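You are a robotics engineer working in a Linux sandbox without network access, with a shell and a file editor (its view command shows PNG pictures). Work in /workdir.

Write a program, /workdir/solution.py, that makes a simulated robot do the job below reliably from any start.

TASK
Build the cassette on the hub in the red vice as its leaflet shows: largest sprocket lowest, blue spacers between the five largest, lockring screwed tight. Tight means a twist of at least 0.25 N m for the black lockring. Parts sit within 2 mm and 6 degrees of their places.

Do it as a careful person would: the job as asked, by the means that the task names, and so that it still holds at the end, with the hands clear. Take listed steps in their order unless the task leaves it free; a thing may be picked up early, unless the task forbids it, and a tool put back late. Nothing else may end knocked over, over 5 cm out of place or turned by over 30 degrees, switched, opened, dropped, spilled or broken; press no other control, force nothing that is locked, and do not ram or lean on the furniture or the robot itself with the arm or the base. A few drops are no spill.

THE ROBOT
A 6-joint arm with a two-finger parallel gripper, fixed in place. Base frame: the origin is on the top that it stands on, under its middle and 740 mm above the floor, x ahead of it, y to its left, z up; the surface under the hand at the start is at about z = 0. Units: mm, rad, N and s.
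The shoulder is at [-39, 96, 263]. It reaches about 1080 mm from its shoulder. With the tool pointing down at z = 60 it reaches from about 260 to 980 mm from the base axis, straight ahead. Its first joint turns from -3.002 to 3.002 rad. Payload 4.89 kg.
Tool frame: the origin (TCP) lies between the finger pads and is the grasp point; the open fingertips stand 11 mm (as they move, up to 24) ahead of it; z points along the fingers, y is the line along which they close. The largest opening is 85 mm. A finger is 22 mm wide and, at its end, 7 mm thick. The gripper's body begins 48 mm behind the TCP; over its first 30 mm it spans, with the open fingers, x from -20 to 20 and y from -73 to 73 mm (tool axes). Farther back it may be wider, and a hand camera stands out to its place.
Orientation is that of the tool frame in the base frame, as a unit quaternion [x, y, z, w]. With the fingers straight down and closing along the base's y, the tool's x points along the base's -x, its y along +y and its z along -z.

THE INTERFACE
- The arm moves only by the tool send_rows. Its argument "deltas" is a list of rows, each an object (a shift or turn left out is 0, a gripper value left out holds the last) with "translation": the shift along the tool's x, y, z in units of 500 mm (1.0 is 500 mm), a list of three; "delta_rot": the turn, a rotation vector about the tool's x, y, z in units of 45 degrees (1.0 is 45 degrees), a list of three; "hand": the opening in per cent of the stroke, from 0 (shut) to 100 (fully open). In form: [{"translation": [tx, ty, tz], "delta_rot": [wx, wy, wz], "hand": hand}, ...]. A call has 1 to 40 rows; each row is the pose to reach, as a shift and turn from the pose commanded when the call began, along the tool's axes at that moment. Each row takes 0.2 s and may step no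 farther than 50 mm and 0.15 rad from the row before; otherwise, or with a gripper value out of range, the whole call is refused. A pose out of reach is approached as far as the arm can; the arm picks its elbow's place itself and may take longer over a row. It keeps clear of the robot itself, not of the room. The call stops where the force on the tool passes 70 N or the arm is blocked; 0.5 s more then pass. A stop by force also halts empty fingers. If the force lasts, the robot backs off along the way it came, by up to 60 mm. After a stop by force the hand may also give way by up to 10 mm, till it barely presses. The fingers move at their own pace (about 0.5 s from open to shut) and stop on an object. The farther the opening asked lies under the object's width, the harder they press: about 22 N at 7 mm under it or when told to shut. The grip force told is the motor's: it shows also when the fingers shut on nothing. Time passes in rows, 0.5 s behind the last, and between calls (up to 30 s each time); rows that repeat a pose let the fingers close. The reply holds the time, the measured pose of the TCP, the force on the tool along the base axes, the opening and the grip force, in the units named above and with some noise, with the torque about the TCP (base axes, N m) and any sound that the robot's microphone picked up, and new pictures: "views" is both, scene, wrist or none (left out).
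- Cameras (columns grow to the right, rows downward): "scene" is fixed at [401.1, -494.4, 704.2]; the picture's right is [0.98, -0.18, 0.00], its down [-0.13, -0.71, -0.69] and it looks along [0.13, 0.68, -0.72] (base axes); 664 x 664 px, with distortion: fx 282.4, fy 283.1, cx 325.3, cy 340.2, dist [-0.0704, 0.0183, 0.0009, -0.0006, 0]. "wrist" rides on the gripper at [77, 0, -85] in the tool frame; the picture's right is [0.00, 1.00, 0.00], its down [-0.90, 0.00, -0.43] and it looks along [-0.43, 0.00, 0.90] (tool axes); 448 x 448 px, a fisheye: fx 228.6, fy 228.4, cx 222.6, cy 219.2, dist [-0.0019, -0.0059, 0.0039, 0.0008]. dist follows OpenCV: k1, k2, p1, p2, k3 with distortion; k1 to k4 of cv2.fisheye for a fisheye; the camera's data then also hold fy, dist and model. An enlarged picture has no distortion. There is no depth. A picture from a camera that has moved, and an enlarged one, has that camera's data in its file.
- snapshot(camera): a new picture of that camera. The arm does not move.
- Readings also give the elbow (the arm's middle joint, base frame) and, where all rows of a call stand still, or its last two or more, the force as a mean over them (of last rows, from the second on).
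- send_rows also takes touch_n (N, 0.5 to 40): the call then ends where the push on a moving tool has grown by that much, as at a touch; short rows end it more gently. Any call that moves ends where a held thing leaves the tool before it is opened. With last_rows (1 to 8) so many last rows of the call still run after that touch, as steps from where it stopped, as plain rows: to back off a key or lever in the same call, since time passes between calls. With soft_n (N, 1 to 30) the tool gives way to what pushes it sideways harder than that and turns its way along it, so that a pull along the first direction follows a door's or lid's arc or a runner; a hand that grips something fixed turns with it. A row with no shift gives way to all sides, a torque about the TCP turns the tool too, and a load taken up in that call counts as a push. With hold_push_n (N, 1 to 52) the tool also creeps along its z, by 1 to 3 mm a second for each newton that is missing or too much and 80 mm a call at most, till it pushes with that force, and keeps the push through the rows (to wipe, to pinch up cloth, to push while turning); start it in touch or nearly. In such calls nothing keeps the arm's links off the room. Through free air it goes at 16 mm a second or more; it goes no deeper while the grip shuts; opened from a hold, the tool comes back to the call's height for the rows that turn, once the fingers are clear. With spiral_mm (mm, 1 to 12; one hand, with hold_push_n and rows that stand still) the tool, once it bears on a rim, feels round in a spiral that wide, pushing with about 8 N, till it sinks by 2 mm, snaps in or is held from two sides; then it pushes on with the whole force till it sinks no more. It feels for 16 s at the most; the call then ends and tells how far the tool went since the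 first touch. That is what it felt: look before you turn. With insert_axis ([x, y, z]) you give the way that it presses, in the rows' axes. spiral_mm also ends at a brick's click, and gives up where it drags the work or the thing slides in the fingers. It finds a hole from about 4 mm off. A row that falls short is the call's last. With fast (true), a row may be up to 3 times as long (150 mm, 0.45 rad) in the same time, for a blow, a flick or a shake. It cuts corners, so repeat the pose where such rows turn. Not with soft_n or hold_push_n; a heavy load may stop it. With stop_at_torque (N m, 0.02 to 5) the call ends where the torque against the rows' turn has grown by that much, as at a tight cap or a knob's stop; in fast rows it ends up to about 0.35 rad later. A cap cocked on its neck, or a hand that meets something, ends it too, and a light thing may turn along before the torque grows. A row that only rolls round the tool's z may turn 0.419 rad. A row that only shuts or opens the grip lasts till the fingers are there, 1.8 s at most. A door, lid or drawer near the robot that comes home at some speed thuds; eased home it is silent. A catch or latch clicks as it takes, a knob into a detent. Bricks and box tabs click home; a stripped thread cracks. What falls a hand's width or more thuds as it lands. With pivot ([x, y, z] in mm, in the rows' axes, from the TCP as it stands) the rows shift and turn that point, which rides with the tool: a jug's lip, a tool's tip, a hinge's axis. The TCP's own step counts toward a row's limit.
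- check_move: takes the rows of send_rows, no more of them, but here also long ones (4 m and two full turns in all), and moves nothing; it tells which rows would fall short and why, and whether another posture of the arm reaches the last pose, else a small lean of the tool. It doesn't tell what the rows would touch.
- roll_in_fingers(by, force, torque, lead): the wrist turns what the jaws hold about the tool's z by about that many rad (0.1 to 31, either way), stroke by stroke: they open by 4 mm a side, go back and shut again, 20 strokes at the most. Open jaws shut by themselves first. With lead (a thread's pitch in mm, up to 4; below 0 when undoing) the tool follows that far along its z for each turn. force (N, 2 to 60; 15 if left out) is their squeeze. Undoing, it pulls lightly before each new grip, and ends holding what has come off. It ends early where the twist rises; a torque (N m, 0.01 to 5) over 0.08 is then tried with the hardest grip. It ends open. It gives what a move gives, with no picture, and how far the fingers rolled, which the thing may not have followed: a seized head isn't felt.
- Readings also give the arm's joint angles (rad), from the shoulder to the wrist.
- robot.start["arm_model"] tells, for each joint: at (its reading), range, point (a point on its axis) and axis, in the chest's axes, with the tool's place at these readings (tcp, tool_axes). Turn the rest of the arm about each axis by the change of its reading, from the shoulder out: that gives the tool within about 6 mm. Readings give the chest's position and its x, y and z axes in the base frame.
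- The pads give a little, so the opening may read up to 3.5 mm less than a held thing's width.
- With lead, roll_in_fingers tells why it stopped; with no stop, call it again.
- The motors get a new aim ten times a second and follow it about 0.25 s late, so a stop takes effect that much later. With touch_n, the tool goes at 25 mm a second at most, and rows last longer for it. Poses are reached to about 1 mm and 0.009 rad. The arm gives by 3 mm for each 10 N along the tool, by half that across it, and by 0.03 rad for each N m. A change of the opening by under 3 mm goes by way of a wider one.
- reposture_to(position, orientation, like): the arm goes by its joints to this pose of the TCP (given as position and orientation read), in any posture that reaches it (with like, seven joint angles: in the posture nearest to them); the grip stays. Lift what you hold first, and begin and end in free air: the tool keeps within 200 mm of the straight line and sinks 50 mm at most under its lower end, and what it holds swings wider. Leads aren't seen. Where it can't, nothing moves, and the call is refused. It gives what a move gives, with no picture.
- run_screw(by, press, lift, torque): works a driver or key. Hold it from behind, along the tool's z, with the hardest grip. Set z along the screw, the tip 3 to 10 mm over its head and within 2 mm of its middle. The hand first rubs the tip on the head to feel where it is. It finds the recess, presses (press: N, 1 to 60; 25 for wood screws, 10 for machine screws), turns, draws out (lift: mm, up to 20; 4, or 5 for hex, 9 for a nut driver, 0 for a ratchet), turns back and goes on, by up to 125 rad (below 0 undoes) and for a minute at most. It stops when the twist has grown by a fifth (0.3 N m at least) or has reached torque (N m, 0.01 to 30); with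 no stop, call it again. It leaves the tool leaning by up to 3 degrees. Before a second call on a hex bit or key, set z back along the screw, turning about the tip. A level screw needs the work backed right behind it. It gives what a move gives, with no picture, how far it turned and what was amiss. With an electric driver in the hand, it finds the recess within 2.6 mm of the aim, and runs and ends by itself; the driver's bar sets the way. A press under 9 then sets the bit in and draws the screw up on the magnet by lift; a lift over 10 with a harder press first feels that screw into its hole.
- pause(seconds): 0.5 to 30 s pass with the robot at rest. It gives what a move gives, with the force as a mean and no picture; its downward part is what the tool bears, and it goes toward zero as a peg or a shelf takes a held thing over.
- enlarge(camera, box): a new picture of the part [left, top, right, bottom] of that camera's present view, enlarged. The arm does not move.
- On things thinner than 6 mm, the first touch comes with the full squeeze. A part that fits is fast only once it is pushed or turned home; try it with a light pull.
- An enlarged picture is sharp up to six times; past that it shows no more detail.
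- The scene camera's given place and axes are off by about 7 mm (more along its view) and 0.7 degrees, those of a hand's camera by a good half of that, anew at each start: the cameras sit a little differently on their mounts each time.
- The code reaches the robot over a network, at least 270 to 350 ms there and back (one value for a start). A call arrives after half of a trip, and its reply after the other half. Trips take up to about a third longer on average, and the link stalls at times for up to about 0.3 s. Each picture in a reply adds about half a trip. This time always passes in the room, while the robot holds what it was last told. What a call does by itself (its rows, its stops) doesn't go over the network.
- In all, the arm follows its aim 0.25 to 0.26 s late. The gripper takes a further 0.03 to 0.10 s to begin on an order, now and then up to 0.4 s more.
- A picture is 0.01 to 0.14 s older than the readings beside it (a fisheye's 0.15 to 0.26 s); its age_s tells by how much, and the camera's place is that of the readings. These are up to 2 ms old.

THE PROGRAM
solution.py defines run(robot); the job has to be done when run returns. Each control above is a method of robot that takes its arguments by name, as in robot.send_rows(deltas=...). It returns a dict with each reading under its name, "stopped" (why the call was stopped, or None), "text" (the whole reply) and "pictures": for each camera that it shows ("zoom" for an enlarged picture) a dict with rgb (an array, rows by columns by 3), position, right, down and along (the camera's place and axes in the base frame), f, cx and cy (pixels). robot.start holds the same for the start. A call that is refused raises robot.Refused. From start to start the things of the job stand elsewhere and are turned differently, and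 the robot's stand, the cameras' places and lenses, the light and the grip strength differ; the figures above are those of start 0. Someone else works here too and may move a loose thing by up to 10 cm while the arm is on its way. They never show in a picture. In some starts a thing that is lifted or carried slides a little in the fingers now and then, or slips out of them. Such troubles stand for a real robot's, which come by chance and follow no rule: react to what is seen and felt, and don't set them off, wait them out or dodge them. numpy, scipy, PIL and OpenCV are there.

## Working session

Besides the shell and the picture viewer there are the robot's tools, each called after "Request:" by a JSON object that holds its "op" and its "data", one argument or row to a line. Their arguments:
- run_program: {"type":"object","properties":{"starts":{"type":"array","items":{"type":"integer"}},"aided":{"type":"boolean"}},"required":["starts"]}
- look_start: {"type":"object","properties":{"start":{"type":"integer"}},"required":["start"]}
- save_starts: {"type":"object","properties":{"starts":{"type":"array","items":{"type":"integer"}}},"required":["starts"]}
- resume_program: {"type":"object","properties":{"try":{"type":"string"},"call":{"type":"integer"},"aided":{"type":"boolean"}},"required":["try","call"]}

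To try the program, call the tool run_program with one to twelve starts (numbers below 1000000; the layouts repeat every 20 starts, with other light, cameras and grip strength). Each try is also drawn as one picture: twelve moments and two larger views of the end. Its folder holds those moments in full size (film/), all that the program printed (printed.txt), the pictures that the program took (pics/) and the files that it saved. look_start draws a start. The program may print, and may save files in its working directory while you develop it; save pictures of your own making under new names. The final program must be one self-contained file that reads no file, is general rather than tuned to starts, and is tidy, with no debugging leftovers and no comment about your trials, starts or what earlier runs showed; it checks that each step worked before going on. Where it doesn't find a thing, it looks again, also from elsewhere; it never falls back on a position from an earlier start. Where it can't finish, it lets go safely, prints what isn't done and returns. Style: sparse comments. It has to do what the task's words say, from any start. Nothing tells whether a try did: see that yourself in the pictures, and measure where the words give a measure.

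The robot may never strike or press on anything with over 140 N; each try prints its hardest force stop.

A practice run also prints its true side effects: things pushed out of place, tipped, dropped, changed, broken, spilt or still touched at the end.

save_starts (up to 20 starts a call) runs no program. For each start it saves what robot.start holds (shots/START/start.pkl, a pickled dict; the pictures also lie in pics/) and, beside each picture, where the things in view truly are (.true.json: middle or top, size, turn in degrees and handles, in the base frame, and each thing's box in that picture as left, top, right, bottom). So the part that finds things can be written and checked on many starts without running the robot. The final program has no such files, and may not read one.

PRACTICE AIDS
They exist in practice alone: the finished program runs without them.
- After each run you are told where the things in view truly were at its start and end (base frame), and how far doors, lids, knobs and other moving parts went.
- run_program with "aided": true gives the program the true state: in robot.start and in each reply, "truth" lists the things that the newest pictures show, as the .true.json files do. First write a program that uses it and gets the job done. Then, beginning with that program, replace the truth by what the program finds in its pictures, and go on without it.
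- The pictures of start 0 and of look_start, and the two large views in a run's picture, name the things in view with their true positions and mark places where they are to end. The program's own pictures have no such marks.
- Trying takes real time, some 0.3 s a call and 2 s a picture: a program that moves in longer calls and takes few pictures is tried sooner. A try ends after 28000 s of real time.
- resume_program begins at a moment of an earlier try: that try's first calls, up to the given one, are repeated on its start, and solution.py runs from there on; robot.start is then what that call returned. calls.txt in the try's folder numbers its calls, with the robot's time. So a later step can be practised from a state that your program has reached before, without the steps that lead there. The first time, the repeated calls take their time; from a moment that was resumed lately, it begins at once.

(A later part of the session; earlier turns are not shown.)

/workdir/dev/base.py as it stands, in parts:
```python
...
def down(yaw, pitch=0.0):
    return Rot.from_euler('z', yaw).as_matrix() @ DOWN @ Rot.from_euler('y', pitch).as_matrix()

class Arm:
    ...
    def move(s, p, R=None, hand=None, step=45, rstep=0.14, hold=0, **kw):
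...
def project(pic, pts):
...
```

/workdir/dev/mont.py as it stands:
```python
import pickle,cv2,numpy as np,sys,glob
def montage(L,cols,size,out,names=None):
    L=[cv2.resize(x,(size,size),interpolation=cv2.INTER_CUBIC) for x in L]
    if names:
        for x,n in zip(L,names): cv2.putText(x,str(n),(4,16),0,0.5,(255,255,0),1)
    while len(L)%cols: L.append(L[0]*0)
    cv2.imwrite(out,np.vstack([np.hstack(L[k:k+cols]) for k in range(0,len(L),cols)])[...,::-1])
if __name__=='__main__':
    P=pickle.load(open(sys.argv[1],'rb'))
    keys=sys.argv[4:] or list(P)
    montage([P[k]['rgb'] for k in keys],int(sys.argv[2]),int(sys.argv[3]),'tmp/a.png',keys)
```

View /workdir/tmp/a.png

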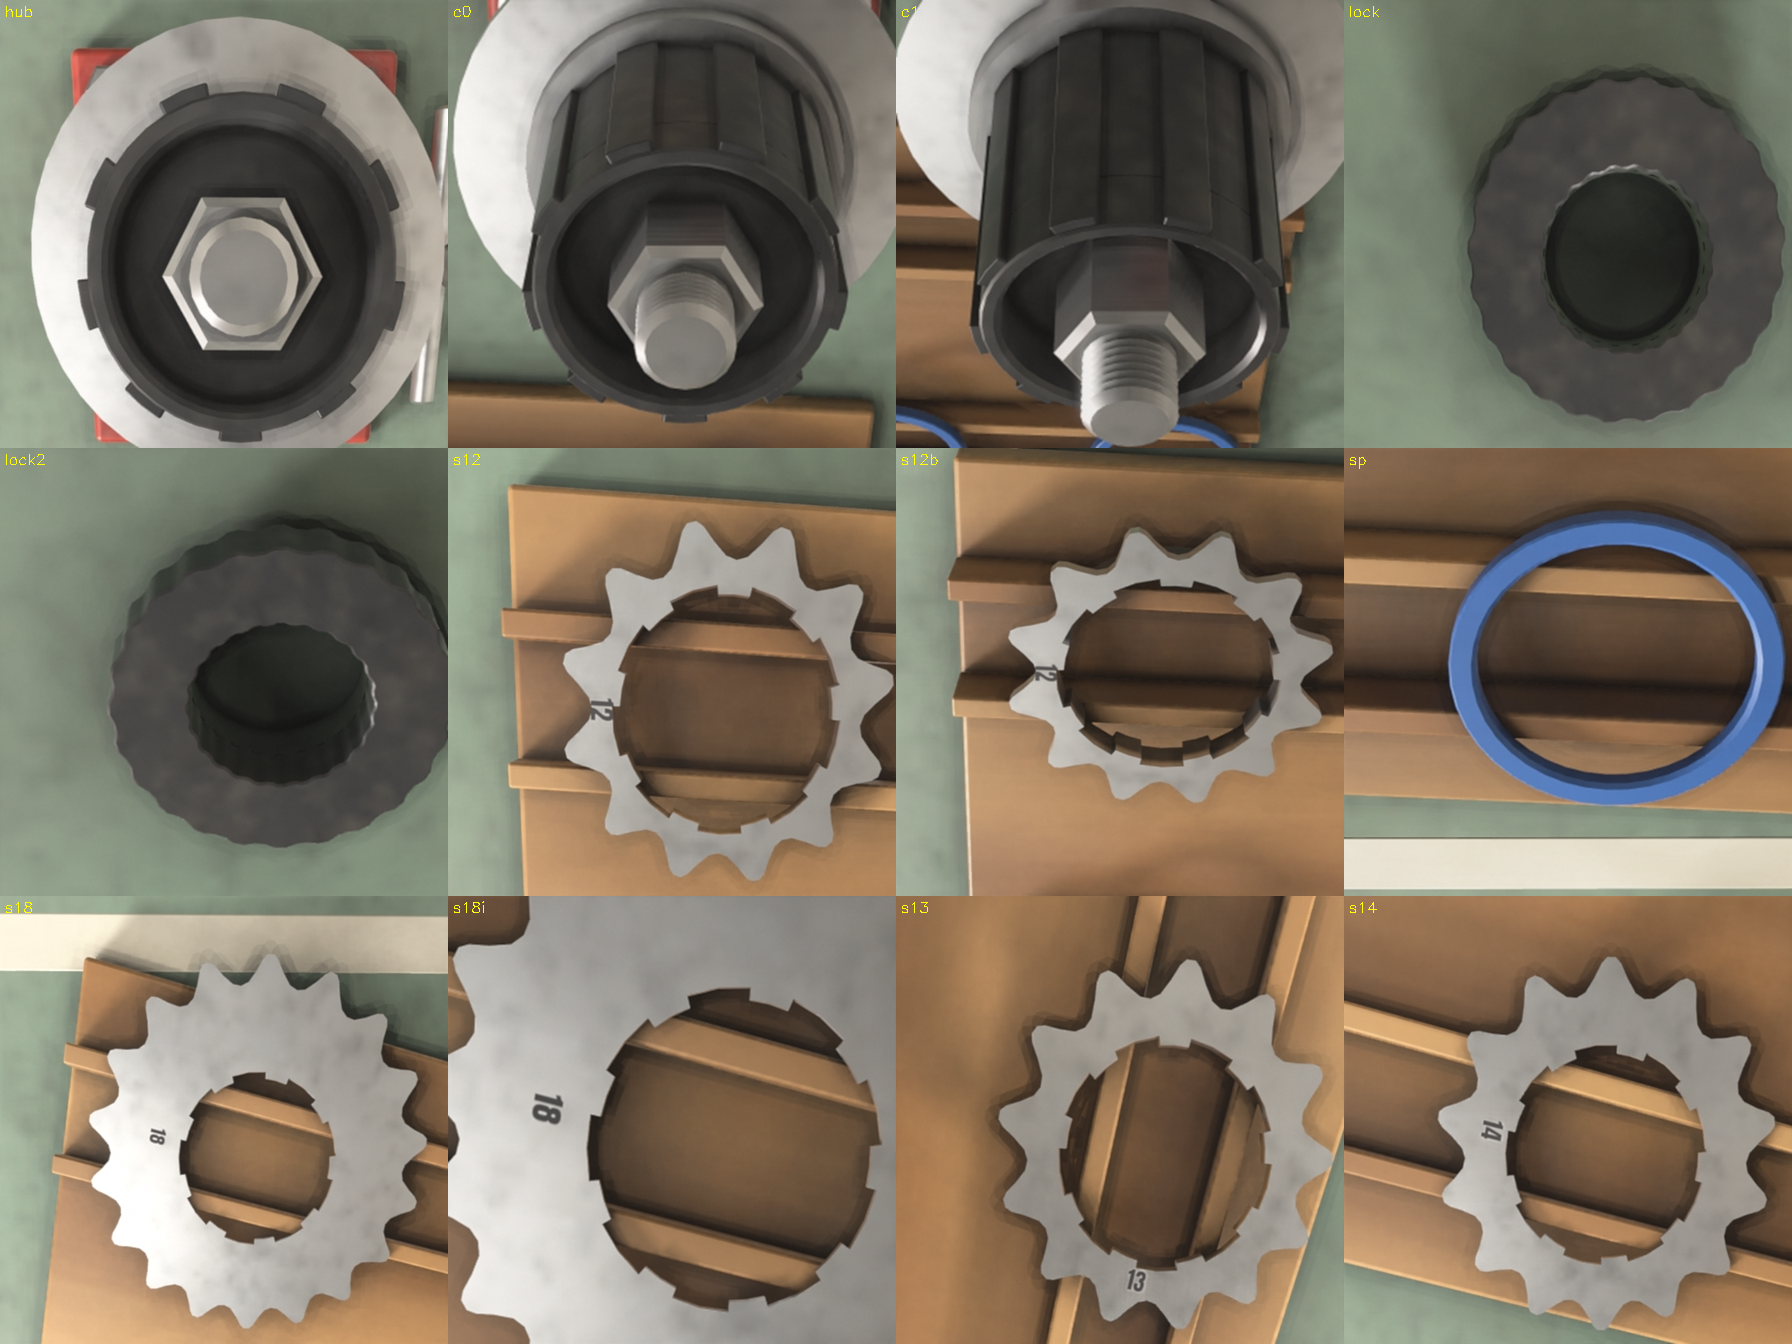

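```bash
cd /workdir; cat > dev/g1.py <<'EOF'
exec(open('dev/base.py').read())
P=pickle.load(open('runs/005_start0/P.pkl','rb'))
def sample(pic,pts):
    uv=project(pic,pts).astype(np.float32)
    return cv2.remap(pic['rgb'],uv[...,0],uv[...,1],cv2.INTER_CUBIC)
def ray(pic,u,v):
    d=pic['along']+pic['right']*(u-pic['cx'])/pic['f']+pic['down']*(v-pic['cy'])/pic['f']
    return d/np.linalg.norm(d)
def hit(pic,u,v,z):
    d=ray(pic,u,v); return pic['position']+d*(z-pic['position'][2])/d[2]
def polar(pic,c,r0,r1,n=1440,dr=0.05):
    t=np.arange(n)*2*np.pi/n; r=np.arange(r0,r1,dr)
    pts=np.stack([c[0]+r[:,None]*np.cos(t),c[1]+r[:,None]*np.sin(t),np.full((len(r),n),c[2])],-1)
    return sample(pic,pts),r,t
if __name__=='__main__':
    for k in ['hub','c0','c1','s18i']: print(k,{a:b for a,b in P[k].items() if a!='rgb'})
    # triangulate axle top
    A=[];b=[]
    for k,(u,v) in dict(hub=(243,278),c0=(686-448,352),c1=(1130-896,416)).items():
        d=ray(P[k],u,v);M=np.eye(3)-np.outer(d,d);A.append(M);b.append(M@P[k]['position'])
    print(np.linalg.lstsq(np.vstack(A),np.hstack(b),rcond=None)[0])
    A=[];b=[]
    for k,(u,v) in dict(hub=(241,440),c0=(686-448,421)).items():
        d=ray(P[k],u,v);M=np.eye(3)-np.outer(d,d);A.append(M);b.append(M@P[k]['position'])
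    print(np.linalg.lstsq(np.vstack(A),np.hstack(b),rcond=None)[0])
    out=[]
    for k,z in [('s18i',16),('s12',19),('s13',19),('s14',16)]:
        pic=P[k]; rgb=pic['rgb'].astype(float)
        sat=(rgb[...,0]-rgb[...,2])/(rgb.sum(-1)+10)
        m=(sat>0.1).astype(np.uint8)
        n,lab=cv2.connectedComponents(m)
        u0={'s18i':(280,250),'s12':(280,260),'s13':(265,260),'s14':(255,260)}[k]
        cs=cv2.findContours((lab==lab[u0[1],u0[0]]).astype(np.uint8),cv2.RETR_EXTERNAL,cv2.CHAIN_APPROX_NONE)[0]
        c=max(cs,key=len)[:,0]
        w=np.array([hit(pic,u,v,z) for u,v in c])
        (cx,cy),r=cv2.minEnclosingCircle(w[:,:2].astype(np.float32)); print(k,cx,cy,r)
        im,r,t=polar(pic,[cx,cy,z],14,20); out.append(im)
    pic=P['hub']
    c=hit(pic,241.5,265,135); print(c)
    im,r,t=polar(pic,c,14,20); out.append(im)
    im=np.vstack(out)
    for x in range(0,1440,160): im[:,x]=(255,0,0)
    cv2.imwrite('tmp/a.png',im[...,::-1])
EOF
python3 dev/g1.py
```

```text
hub {'position': array([651.4, 263.9, 239.9]), 'right': array([2.5e-03, 1.0e+00, 1.0e-04]), 'down': array([ 0.9022, -0.0024,  0.4313]), 'along': array([ 0.4313, -0.0011, -0.9022]), 'f': 851.9, 'cx': 233.5, 'cy': 666.0, 'age_s': 0.211, 'tcp': array([728.1, 263.9, 155.8])}
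c0 {'position': array([575.3, 265. , 282.8]), 'right': array([ 0.0023,  1.    , -0.    ]), 'down': array([ 0.9023, -0.0021,  0.4312]), 'along': array([ 4.312e-01, -9.000e-04, -9.023e-01]), 'f': 1528.2, 'cx': 245.1, 'cy': 197.6, 'age_s': 0.227, 'tcp': array([651.8, 265.2, 198.5])}
c1 {'position': array([529.3, 264.6, 245.3]), 'right': array([ 0.0025,  1.    , -0.0034]), 'down': array([6.993e-01, 7.000e-04, 7.149e-01]), 'along': array([ 0.7149, -0.0042, -0.6993]), 'f': 1504.8, 'cx': 234.5, 'cy': 187.8, 'age_s': 0.233, 'tcp': array([630.2, 264.5, 192.7])}
s18i {'position': array([396.3,  70.5, 171.3]), 'right': array([3.1e-03, 1.0e+00, 9.0e-04]), 'down': array([ 0.9022, -0.0032,  0.4312]), 'along': array([ 4.313e-01, -5.000e-04, -9.023e-01]), 'f': 1223.5, 'cx': 252.4, 'cy': 824.6, 'age_s': 0.237, 'tcp': array([472.8,  70.7,  87.1])}
[652.76984978 264.27751851 156.15389855]
[669.9124578  264.36071386 141.80513474]
s18i 398.5579528808594 74.4786376953125 16.88485336303711
s12 784.1360473632812 139.95602416992188 16.74594497680664
s13 548.3739624023438 244.8193359375 16.850889205932617
s14 519.8660278320312 153.62095642089844 16.856977462768555
[652.03085528 264.79413065 135.        ]
```

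View /workdir/tmp/a.png

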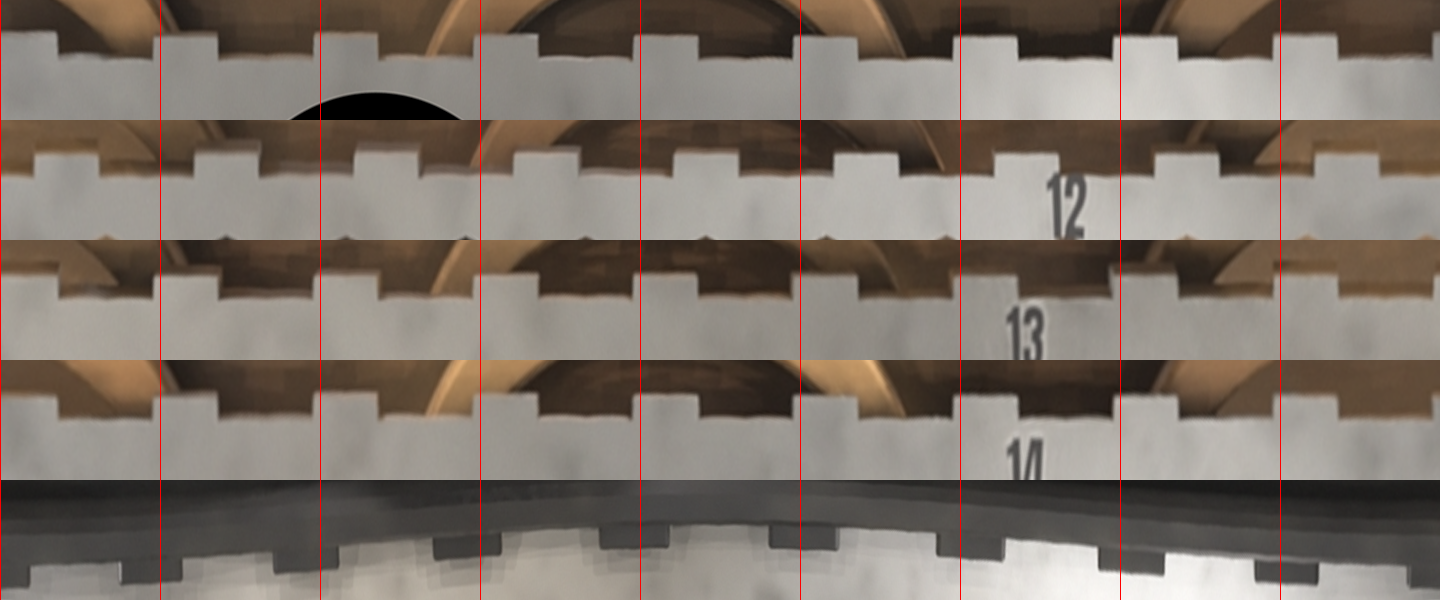

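```bash
cd /workdir; cat > dev/e5.py <<'EOF'
def run(robot):
    a = Arm(robot)
    def rep(n): print(n, 'cmd', a.p.round(2), 'err', (a.mp - a.p).round(1), Rot.from_matrix(a.mR @ a.R.T).as_rotvec().round(3), a.last['time'], a.last['contact_force'], a.last['finger_gap'])
    a.move(a.p); rep('zero')
    a.move([600, 100, 200], down(0.3)); rep('far')
    for k in range(3): a.move(a.p); rep('zero')
    for k in range(4): a.move(a.p + [0.3, 0, 0]); rep('x.3')
    for k in range(4): a.move(a.p + [-0.3, 0, 0]); rep('-x.3')
    for k in range(3): a.move(a.p + [0, 1, 0]); rep('y1')
    for k in range(3): a.move(a.p + [0, -1, 0]); rep('-y1')
    for k in range(4): a.move(a.p + [0, 0, -3]); rep('z-3')
    for k in range(3): a.move(a.p + [0, 0, -10], step=2); rep('z-10')
    for k in range(3): a.move(a.p + [0, 0, -10], step=2, touch_n=5); rep('z-10 t')
    for k in range(2):
        a.move(a.p + [0, 0, 50]); rep('z50')
        a.move(a.p + [0, 0, -50]); rep('z-50')
    for k in range(2):
        a.move(a.p + [0, -100, 0]); rep('y-100')
        a.move(a.p + [0, 100, 0]); rep('y100')
    for k in range(3): a.move(a.p, down(0.3 + 0.01 * (k + 1))); rep('yaw')
    P = {}
    for h in [100, 80, 60, 50, 40, 20, 0]:
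        r = a.move(a.p, hand=h, hold=3, views='wrist'); rep(h); P[h] = r['pictures']['wrist']; P[h]['gap'] = r['finger_gap']; P[h]['tcp'] = a.mp; P[h]['R'] = a.mR
    pickle.dump(P, open('P.pkl', 'wb'))
EOF
cat dev/base.py dev/e5.py > solution.py
```

```text
(no output)
```

Request:
{"op": "run_program", "data": {
  "starts": [3]
}}

```text
start 3: the program ran to its end; ended at 62 s after 47 calls; force stops 0; side effects: none; picture: runs/006_start3/film.png
truly, at the start (base frame, mm): eighteen-tooth sprocket middle [380.0, 107.0, 15.0], turned -1.0 degrees; sprocket spacer middle [742.0, 321.0, 16.0], turned 8.0 degrees; seventeen-tooth sprocket middle [381.0, 212.0, 15.0], turned -1.0 degrees; sprocket spacer middle [847.0, 190.0, 16.0], turned 8.0 degrees; sixteen-tooth sprocket middle [383.0, 315.0, 15.0], turned -1.0 degrees; sprocket spacer middle [836.0, 264.0, 16.0], turned 8.0 degrees; fifteen-tooth sprocket middle [480.0, 106.0, 15.0], turned -1.0 degrees; sprocket spacer middle [825.0, 338.0, 16.0], turned 8.0 degrees; fourteen-tooth sprocket middle [481.0, 211.0, 15.0], turned -1.0 degrees; thirteen-tooth sprocket middle [483.0, 314.0, 16.0], turned -1.0 degrees; twelve-tooth sprocket middle [761.0, 187.0, 16.0], turned 8.0 degrees; black lockring middle [659.0, 393.0, 7.0], turned 27.0 degrees
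truly, at the end (base frame, mm): eighteen-tooth sprocket middle [380.0, 107.0, 15.0], turned -1.0 degrees; sprocket spacer middle [742.0, 321.0, 16.0], turned 8.0 degrees; seventeen-tooth sprocket middle [381.0, 212.0, 15.0], turned -1.0 degrees; sprocket spacer middle [847.0, 190.0, 16.0], turned 8.0 degrees; sixteen-tooth sprocket middle [383.0, 315.0, 15.0], turned -1.0 degrees; sprocket spacer middle [836.0, 264.0, 16.0], turned 8.0 degrees; fifteen-tooth sprocket middle [480.0, 106.0, 15.0], turned -1.0 degrees; sprocket spacer middle [825.0, 338.0, 16.0], turned 8.0 degrees; fourteen-tooth sprocket middle [481.0, 211.0, 15.0], turned -1.0 degrees; thirteen-tooth sprocket middle [483.0, 314.0, 16.0], turned -1.0 degrees; twelve-tooth sprocket middle [761.0, 187.0, 16.0], turned 8.0 degrees; black lockring middle [659.0, 393.0, 7.0], turned 27.0 degrees; sprocket rest middle [431.0, 211.0, 7.0], turned -1.0 degrees; spacer rest middle [794.0, 258.0, 7.0], turned 8.0 degrees; puncture kit middle [940.0, 123.0, 11.0], turned 86.0 degrees; chain box middle [930.0, -2.0, 14.0], turned 93.0 degrees
00. 191.] err [-0.3  0.5 -0.2] [-0.003  0.004 -0.001] 23.3 [0.6, 0.3, 0.6] 85.3
z-3 cmd [600. 100. 188.] err [-0.5  0.8 -0.2] [-0.003  0.004 -0.001] 24.2 [-0.4, -0.5, 1.0] 85.3
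z-10 cmd [600. 100. 178.] err [-0.1  0.7 -0.3] [-0.003  0.004 -0.001] 26.1 [0.2, -0.2, -1.3] 85.3
z-10 cmd [600. 100. 168.] err [-0.2  0.3  0.2] [-0.002  0.002 -0.001] 27.8 [-0.3, -0.2, -0.2] 85.3
z-10 cmd [600. 100. 158.] err [-0.4  0.4  0. ] [-0.003  0.004 -0.001] 29.6 [1.1, -0.4, 0.3] 85.3
z-10 t cmd [600. 100. 148.] err [-0.3  0.4 -0.2] [-0.002  0.002 -0.001] 31.4 [0.2, -0.7, 0.0] 85.3
z-10 t cmd [600. 100. 138.] err [-0.2  0.2  0.4] [-0.003  0.004 -0.001] 33.2 [-0.3, -1.1, 0.7] 85.3
z-10 t cmd [600. 100. 128.] err [-0.1  0.4 -0.4] [-0.003  0.004 -0.001] 35.0 [0.2, -0.9, 0.1] 85.3
z50 cmd [600. 100. 178.] err [-0.3  0.4  0.6] [-0.002  0.002 -0.001] 36.2 [0.2, -0.1, -0.4] 85.3
z-50 cmd [600. 100. 128.] err [0.1 0.5 0.7] [-0.003  0.004 -0.001] 37.4 [-0.4, 0.0, -0.3] 85.3
z50 cmd [600. 100. 178.] err [-0.3  0.7 -0.1] [-0.002  0.002 -0.001] 38.6 [-0.2, 0.3, 0.4] 85.3
z-50 cmd [600. 100. 128.] err [-0.1  0.7  0.2] [-0.003  0.004 -0.001] 39.8 [0.3, 0.3, -0.6] 85.3
y-100 cmd [600.   0. 128.] err [-1.6  1.2 -0.3] [0.002 0.002 0.001] 41.2 [0.2, -0.2, 0.2] 85.3
y100 cmd [600. 100. 128.] err [-0.7  1.3  0.5] [-0.004  0.001  0.001] 42.7 [0.6, -1.0, 0.1] 85.3
y-100 cmd [600.   0. 128.] err [-1.  -0.5 -0.1] [0.002 0.002 0.001] 44.1 [-0.6, 0.5, 0.4] 85.3
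y100 cmd [600. 100. 128.] err [-0.4  1.4 -0.1] [-0.006  0.001  0.001] 45.5 [-0.8, -0.2, -0.2] 85.3
yaw cmd [600. 100. 128.] err [-0.4  1.1  0. ] [-0.002  0.002 -0.001] 46.5 [-0.3, -0.7, 0.1] 85.3
yaw cmd [600. 100. 128.] err [-0.4  1.1 -0.1] [-0.002  0.002 -0.003] 47.5 [-0.7, 0.3, -0.8] 85.3
yaw cmd [600. 100. 128.] err [-0.4  1.1 -0.1] [-0.002  0.002 -0.003] 48.4 [-0.2, -0.1, -0.6] 85.3
100 cmd [600. 100. 128.] err [-0.4  1.1 -0.1] [-0.002  0.002 -0.003] 50.0 [0.5, 0.3, 0.6] 85.3
80 cmd [600. 100. 128.] err [-0.4  1.1 -0.1] [-0.002  0.002  0.006] 52.0 [0.6, -0.2, -0.3] 68.0
60 cmd [600. 100. 128.] err [-0.4  1.1 -0.1] [-0.002  0.002  0.006] 53.9 [0.1, -0.1, -0.6] 51.0
50 cmd [600. 100. 128.] err [-0.4  1.1 -0.1] [-0.002  0.002  0.006] 55.8 [-0.4, 0.5, 0.0] 43.2
40 cmd [600. 100. 128.] err [-0.4  1.1 -0.1] [-0.002  0.002  0.006] 57.8 [-0.1, -0.3, -0.4] 34.0
20 cmd [600. 100. 128.] err [-0.4  1.1 -0.1] [-0.002  0.002  0.006] 59.7 [-0.1, -0.4, 0.0] 17.2
0 cmd [600. 100. 128.] err [-0.4  1.1 -0.1] [-0.002  0.002  0.006] 61.6 [-0.3, 0.8, 0.1] 0.0
```

```bash
cd /workdir; head -24 runs/006_start3/printed.txt; python3 dev/mont.py runs/006_start3/P.pkl 4 400 2>&1 | tail -1
```

```text
zero cmd [ 417.8 -159.7  382.9] err [0.1 0.2 0. ] [0.    0.    0.002] 0.9 [0.4, 0.7, 0.4] 85.3
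far cmd [600. 100. 200.] err [-2.   1.6 -0.5] [-0.005  0.005  0.001] 3.4 [-0.1, -0.3, -0.3] 85.3
zero cmd [600. 100. 200.] err [-2.   1.1 -0.4] [-0.002  0.002 -0.001] 4.4 [0.8, 0.0, 0.8] 85.3
zero cmd [600. 100. 200.] err [-2.   1.1 -0.4] [-0.002  0.002 -0.001] 5.4 [-0.5, 0.5, 0.0] 85.3
zero cmd [600. 100. 200.] err [-2.   1.1 -0.4] [-0.002  0.002 -0.001] 6.4 [0.4, -0.6, -0.3] 85.3
x.3 cmd [600.3 100.  200. ] err [-1.4  0.5 -0.7] [-0.003  0.004 -0.001] 7.4 [0.1, -0.7, 0.4] 85.3
x.3 cmd [600.6 100.  200. ] err [-1.   0.  -0.6] [-0.003  0.004 -0.001] 8.4 [-0.1, -0.9, -0.3] 85.3
x.3 cmd [600.9 100.  200. ] err [-0.6  0.9 -0.4] [-0.003  0.004 -0.001] 9.4 [-0.3, -0.4, -0.3] 85.3
x.3 cmd [601.2 100.  200. ] err [ 0.   0.2 -0.6] [-0.003  0.004 -0.001] 10.4 [1.0, 0.2, -0.4] 85.3
-x.3 cmd [600.9 100.  200. ] err [ 0.3  0.2 -0.5] [-0.002  0.002 -0.001] 11.4 [0.3, -0.3, -0.7] 85.3
-x.3 cmd [600.6 100.  200. ] err [-0.2  0.6  0. ] [-0.003  0.004 -0.001] 12.3 [0.8, -0.2, 1.0] 85.3
-x.3 cmd [600.3 100.  200. ] err [0.1 0.6 0. ] [-0.002  0.002 -0.001] 13.3 [-0.3, 0.2, -0.8] 85.3
-x.3 cmd [600. 100. 200.] err [ 0.  -0.2 -0.1] [-0.002  0.002 -0.001] 14.3 [0.4, -0.8, 0.3] 85.3
y1 cmd [600. 101. 200.] err [-0.3  0.4  0. ] [-0.003  0.004 -0.001] 15.3 [0.5, 0.3, 0.5] 85.3
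y1 cmd [600. 102. 200.] err [-0.6  0.7 -0.2] [-0.003  0.004 -0.001] 16.3 [0.2, -0.7, -0.2] 85.3
y1 cmd [600. 103. 200.] err [ 0.   0.4 -0.1] [-0.003  0.004 -0.001] 17.3 [0.0, -0.8, 0.6] 85.3
-y1 cmd [600. 102. 200.] err [-0.6  0.5  0. ] [-0.002  0.002 -0.001] 18.3 [0.1, 0.5, 0.5] 85.3
-y1 cmd [600. 101. 200.] err [-0.2  0.3 -0.2] [-0.002  0.002 -0.001] 19.3 [-0.5, 0.1, 0.6] 85.3
-y1 cmd [600. 100. 200.] err [-0.1  0.4 -0.2] [-0.002  0.002 -0.001] 20.3 [0.6, 0.2, -0.1] 85.3
z-3 cmd [600. 100. 197.] err [0.  0.2 0. ] [-0.003  0.004 -0.001] 21.3 [0.3, 0.4, 0.0] 85.3
z-3 cmd [600. 100. 194.] err [-0.9  0.9 -0.1] [-0.002  0.002 -0.001] 22.3 [0.3, -0.3, 0.5] 85.3
z-3 cmd [600. 100. 191.] err [-0.3  0.5 -0.2] [-0.003  0.004 -0.001] 23.3 [0.6, 0.3, 0.6] 85.3
z-3 cmd [600. 100. 188.] err [-0.5  0.8 -0.2] [-0.003  0.004 -0.001] 24.2 [-0.4, -0.5, 1.0] 85.3
z-10 cmd [600. 100. 178.] err [-0.1  0.7 -0.3] [-0.003  0.004 -0.001] 26.1 [0.2, -0.2, -1.3] 85.3
```

View /workdir/tmp/a.png

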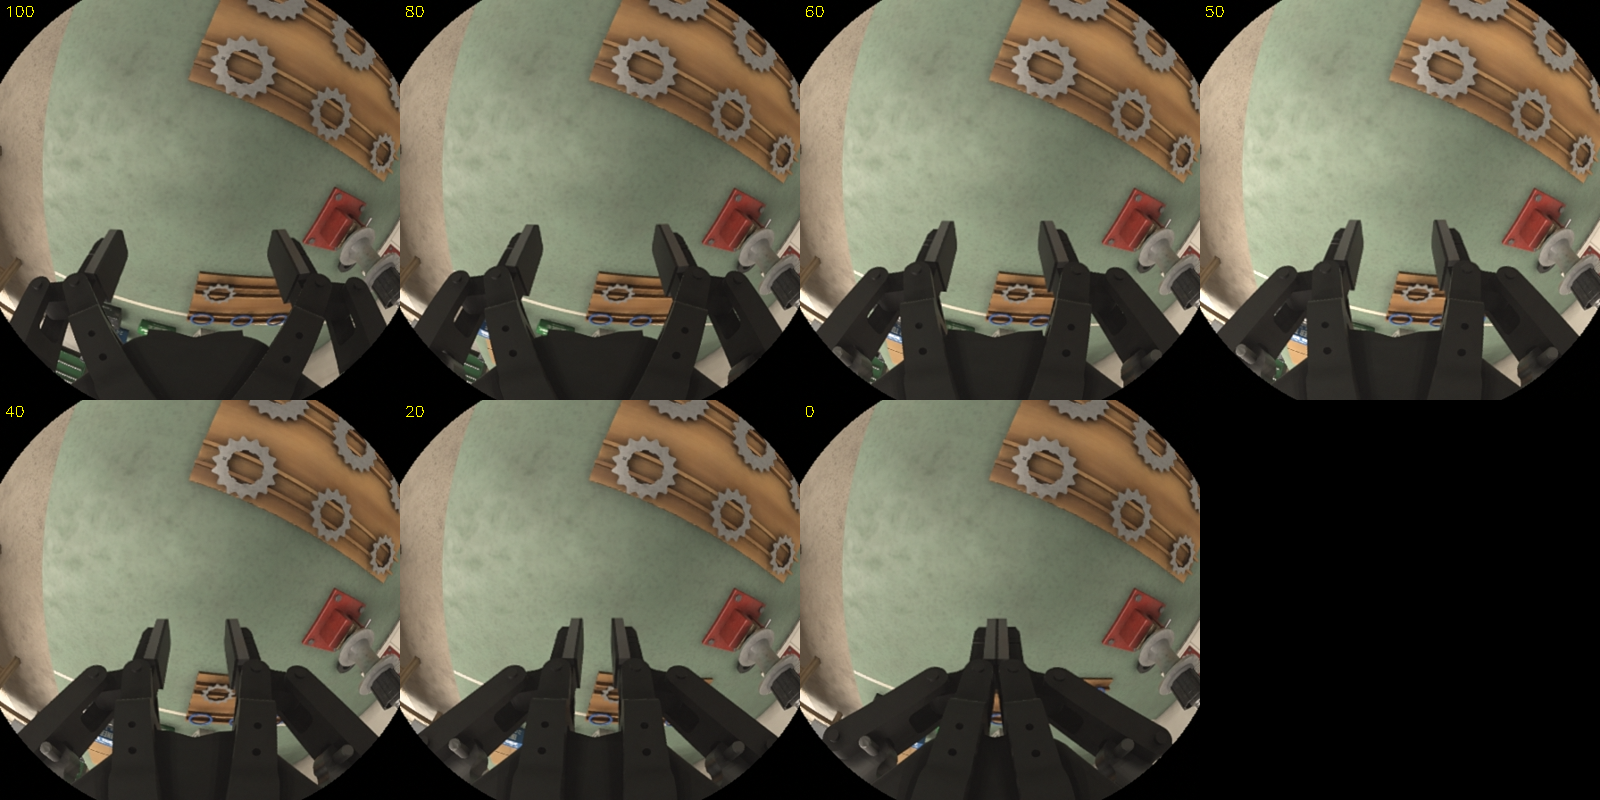

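```bash
cd /workdir; cat > dev/g2.py <<'EOF'
exec(open('dev/base.py').read())
out=[]
for i in range(20):
    s=pickle.load(open(f'shots/{i}/start.pkl','rb'))
    w=s['pictures']['wrist']; R=Rot.from_quat(s['orientation']).as_matrix()
    print(i,(R.T@(w['position']-s['position'])).round(2),(R.T@w['along']).round(4), w['cx'],w['cy'])
    pic=s['pictures']['scene']
    g=np.arange(-150,1050,3.2)
    X,Y=np.meshgrid(g,g[::-1])
    pts=np.stack([X,Y,X*0+10],-1)
    uv=project(pic,pts).astype(np.float32)
    im=cv2.remap(pic['rgb'],uv[...,0],uv[...,1],cv2.INTER_LINEAR)
    im[(pts-pic['position'])@pic['along']<100]=0
    out.append(im)
cv2.imwrite('tmp/a.png',np.vstack([np.hstack(out[k:k+5]) for k in range(0,20,5)])[...,::-1])
EOF
python3 dev/g2.py
```

```text
0 [ 7.65e+01  5.00e-02 -8.42e+01] [-4.314e-01 -3.000e-04  9.021e-01] 222.6 219.2
1 [ 76.4   0.1 -84.1] [-4.299e-01  4.000e-04  9.029e-01] 222.6 219.2
2 [ 77.2  -0.4 -84.2] [-4.314e-01 -4.000e-04  9.021e-01] 222.6 219.2
3 [ 7.68e+01 -5.00e-02 -8.43e+01] [-0.4294  0.0015  0.9031] 222.6 219.2
4 [ 76.5  -0.2 -83.5] [-4.293e-01 -5.000e-04  9.031e-01] 222.6 219.2
5 [ 76.6   0.4 -84.2] [-4.299e-01  3.000e-04  9.029e-01] 222.6 219.2
6 [ 76.5   0.  -83.8] [-4.308e-01  6.000e-04  9.025e-01] 222.6 219.2
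7 [ 76.9   -0.25 -84.4 ] [-4.309e-01  5.000e-04  9.024e-01] 222.6 219.2
8 [ 76.63  -0.1  -84.25] [-4.289e-01 -6.000e-04  9.034e-01] 222.6 219.2
9 [ 77.4  -0.2 -84.1] [-4.311e-01 -8.000e-04  9.023e-01] 222.6 219.2
10 [ 77.    -0.15 -84.3 ] [-0.4294 -0.0015  0.9031] 222.6 219.2
11 [ 76.8   -0.75 -84.3 ] [-4.295e-01  2.000e-04  9.030e-01] 222.6 219.2
12 [ 76.5  -0.3 -84.3] [-4.313e-01 -6.000e-04  9.022e-01] 222.6 219.2
13 [ 76.5  -0.1 -84. ] [-0.4313  0.      0.9022] 222.6 219.2
14 [ 76.7   0.  -84.1] [-4.310e-01 -5.000e-04  9.024e-01] 222.6 219.2
15 [ 76.5    0.35 -84.2 ] [-0.4304 -0.      0.9026] 222.6 219.2
16 [ 76.7  -0.1 -84.4] [-0.43    0.0015  0.9029] 222.6 219.2
17 [ 77.1    0.15 -84.1 ] [-4.296e-01  1.000e-04  9.030e-01] 222.6 219.2
18 [ 76.6  -0.4 -84.3] [-4.306e-01 -8.000e-04  9.025e-01] 222.6 219.2
19 [ 76.8   0.5 -84.2] [-4.305e-01 -2.000e-04  9.026e-01] 222.6 219.2
```

View /workdir/tmp/a.png

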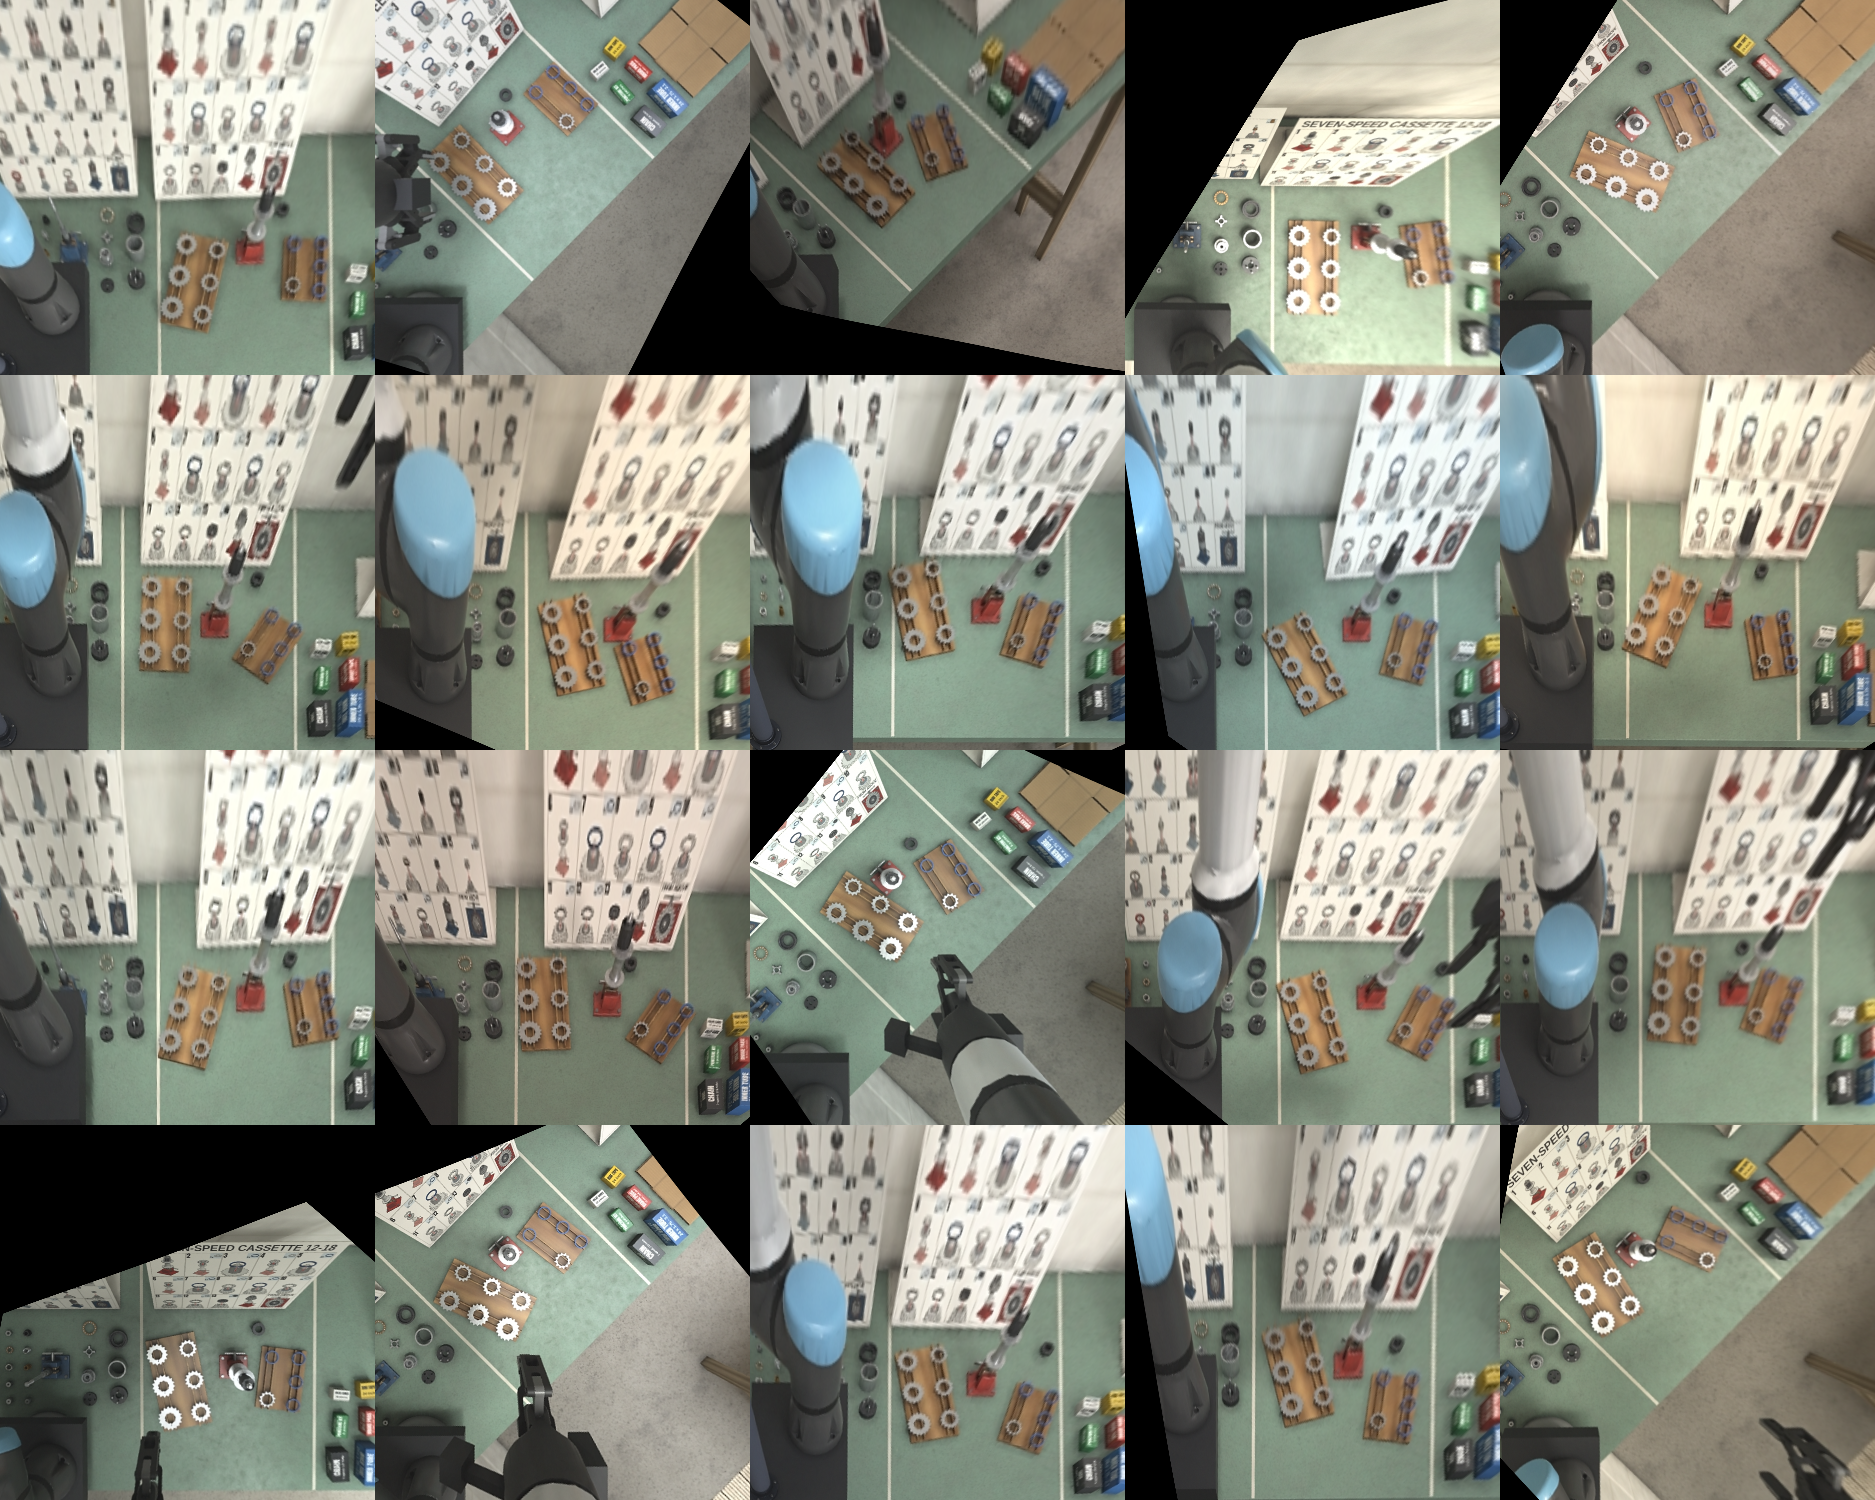

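```bash
cd /workdir; cat >> dev/base.py <<'EOF'

def sample(pic, pts, img=None):
    pts = np.asarray(pts, float)
    uv = project(pic, pts).astype(np.float32)
    img = pic['rgb'] if img is None else img
    d = pts - pic['position']
    h, w = img.shape[:2]
    ok = (d @ pic['along'] > 0.5 * np.linalg.norm(d, axis=-1)) & (uv[..., 0] > 0) & (uv[..., 0] < w - 1) & (uv[..., 1] > 0) & (uv[..., 1] < h - 1)
    return cv2.remap(img.astype(np.float32), uv[..., 0], uv[..., 1], cv2.INTER_LINEAR), ok

def grid(centre, half, step, z):
    g = np.arange(-half, half + step / 2, step)
    X, Y = np.meshgrid(centre[0] + g, centre[1] + g)
    return np.stack([X, Y, np.full_like(X, z)], -1)

def chroma(rgb):
    L = np.log(rgb + 6.0)
    return np.stack([L[..., 0] - L[..., 1], L[..., 2] - L[..., 1]], -1)
EOF
cat > dev/g3.py <<'EOF'
exec(open('dev/base.py').read())
import json
def vice_guesses(pic):
    pts = grid((0, 0), 1000, 4, 15)
    rgb, ok = sample(pic, pts)
    r = np.hypot(pts[..., 0], pts[..., 1])
    ok &= (r > 250) & (r < 1000)
    ch = chroma(rgb)
    green = ok & (ch[..., 0] < -0.08) & (ch[..., 1] < -0.02) & (rgb[..., 1] > 40)
    ref = np.median(ch[green], axis=0)
    a, b = np.moveaxis(ch - ref, -1, 0)
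    table = ok & (np.hypot(a, b) < 0.09)
    red = ok & (a > 0.62) & (b > -0.05)
    wood = ok & (a > 0.35) & (b < -0.1)
    box = lambda m, n: cv2.blur(m.astype(np.float32), (n, n))
    score = np.sqrt(box(red, 21)) * box(table, 51) * (0.02 + box(wood, 91))
    out = []
    for k in range(3):
        j, i = np.unravel_index(score.argmax(), score.shape)
        near = np.hypot(*np.moveaxis(pts[..., :2] - pts[j, i, :2], -1, 0))
        m = red & (near < 80)
        out.append((pts[m].mean(0)[:2].round(), round(float(score[j, i]), 4)))
        score[near < 120] = 0
    return out, ref
for i in range(20):
    s=pickle.load(open(f'shots/{i}/start.pkl','rb'))
    print(i, *vice_guesses(s['pictures']['scene']))
EOF
python3 dev/g3.py 2>&1 | sed 's/array//g'
```

```text
/workdir/dev/g3.py:22: RuntimeWarning: Mean of empty slice.
  out.append((pts[m].mean(0)[:2].round(), round(float(score[j, i]), 4)))
numpy/_core/_methods.py:136: RuntimeWarning: invalid value encountered in divide
  ret = um.true_divide(
<string>:80: RuntimeWarning: overflow encountered in cast
0 [(([647., 234.]), 0.0725), (([636., 457.]), 0.0026), (([nan, nan]), 0.0)] [-0.13420582 -0.12923002]
1 [(([283., 629.]), 0.042), (([231., 879.]), 0.0087), (([-115.,  822.]), 0.0012)] [-0.14121652 -0.07418275]
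2 [(([290., 597.]), 0.0489), (([195., 827.]), 0.0018), (([nan, nan]), 0.0)] [-0.10743189 -0.12169695]
3 [(([597., 287.]), 0.006), (([584., 464.]), 0.001), (([415., 574.]), 0.0005)] [-0.08821344 -0.15459728]
4 [(([166., 833.]), 0.0031), (([212., 896.]), 0.0021), (([290., 690.]), 0.0017)] [-0.089818   -0.13041282]
5 [(([532., 241.]), 0.0932), (([-260.,  185.]), 0.0048), (([966.,  69.]), 0.0039)] [-0.12853718 -0.1377325 ]
6 [(([622., 227.]), 0.0747), (([713., 444.]), 0.0023), (([-183.,  175.]), 0.0006)] [-0.08720207 -0.17962646]
7 [(([602., 289.]), 0.0874), (([635., 313.]), 0.0032), (([-171.,  216.]), 0.0026)] [-0.14396715 -0.11648893]
8 [(([587., 228.]), 0.0954), (([789., 459.]), 0.0021), (([994.,  37.]), 0.002)] [-0.17418432 -0.07442522]
9 [(([546., 274.]), 0.0934), (([-240.,  213.]), 0.0051), (([571., 304.]), 0.0033)] [-0.08817649 -0.17673588]
10 [(([648., 249.]), 0.0749), (([782., 481.]), 0.0034), (([nan, nan]), 0.0)] [-0.13601494 -0.12733746]
11 [(([590., 228.]), 0.0987), (([991.,  55.]), 0.0054), (([762., 447.]), 0.0028)] [-0.08449841 -0.15085268]
12 [(([293., 676.]), 0.0058), (([195., 828.]), 0.0027), (([252., 898.]), 0.0015)] [-0.15610552 -0.11513209]
13 [(([631., 250.]), 0.0894), (([646., 474.]), 0.0033), (([nan, nan]), 0.0)] [-0.11118031 -0.13860989]
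14 [(([591., 262.]), 0.0724), (([713., 508.]), 0.0019), (([nan, nan]), 0.0)] [-0.10506153 -0.15153599]
15 [(([649., 472.]), 0.0019), (([386., 578.]), 0.0015), (([580., 290.]), 0.0015)] [-0.13173532 -0.11149645]
16 [(([222., 882.]), 0.0029), (([-88., 794.]), 0.0019), (([-254.,   10.]), 0.0011)] [-0.12064195 -0.11475158]
17 [(([584., 214.]), 0.0961), (([597., 438.]), 0.0061), (([992.,  32.]), 0.0019)] [-0.12730217 -0.11719322]
18 [(([562., 275.]), 0.0988), (([992.,  77.]), 0.0017), (([nan, nan]), 0.0)] [-0.12125468 -0.12682796]
19 [(([235., 896.]), 0.0022), (([-28., 818.]), 0.0018), (([250., 650.]), 0.0013)] [-0.09802151 -0.16115189]
```

```bash
cd /workdir; cat > dev/g4.py <<'EOF'
exec(open('dev/base.py').read())
out=[]
for i,c in [(3,(600,290)),(4,(290,680)),(12,(290,660)),(15,(590,280)),(16,(270,650)),(19,(255,660)),(2,(290,610)),(0,(650,260))]:
    s=pickle.load(open(f'shots/{i}/start.pkl','rb'))
    pic=s['pictures']['scene']
    pts=grid(c,150,1.25,15)
    rgb,ok=sample(pic,pts)
    ch=chroma(rgb)
    green = ok & (ch[..., 0] < -0.08) & (ch[..., 1] < -0.02) & (rgb[..., 1] > 40)
    ref = np.median(ch[green], axis=0)
    d=(ch-ref).reshape(-1,2)
    H=np.histogram2d(-d[:,1],d[:,0],bins=241,range=[[-0.8,0.8],[-0.4,1.2]])[0]
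    H=np.clip(np.log1p(H)*80,0,255)
    H=np.dstack([H]*3); H[120,:,0]=120; H[:,60,0]=120; H[:,135,0]=120
    out.append(np.hstack([rgb,H]).astype(np.uint8))
cv2.imwrite('tmp/a.png',np.vstack([np.hstack(out[k:k+3]) for k in range(0,6,3)]+[np.hstack(out[5:8])])[...,::-1])
EOF
python3 dev/g4.py
```

```text
(no output)
```

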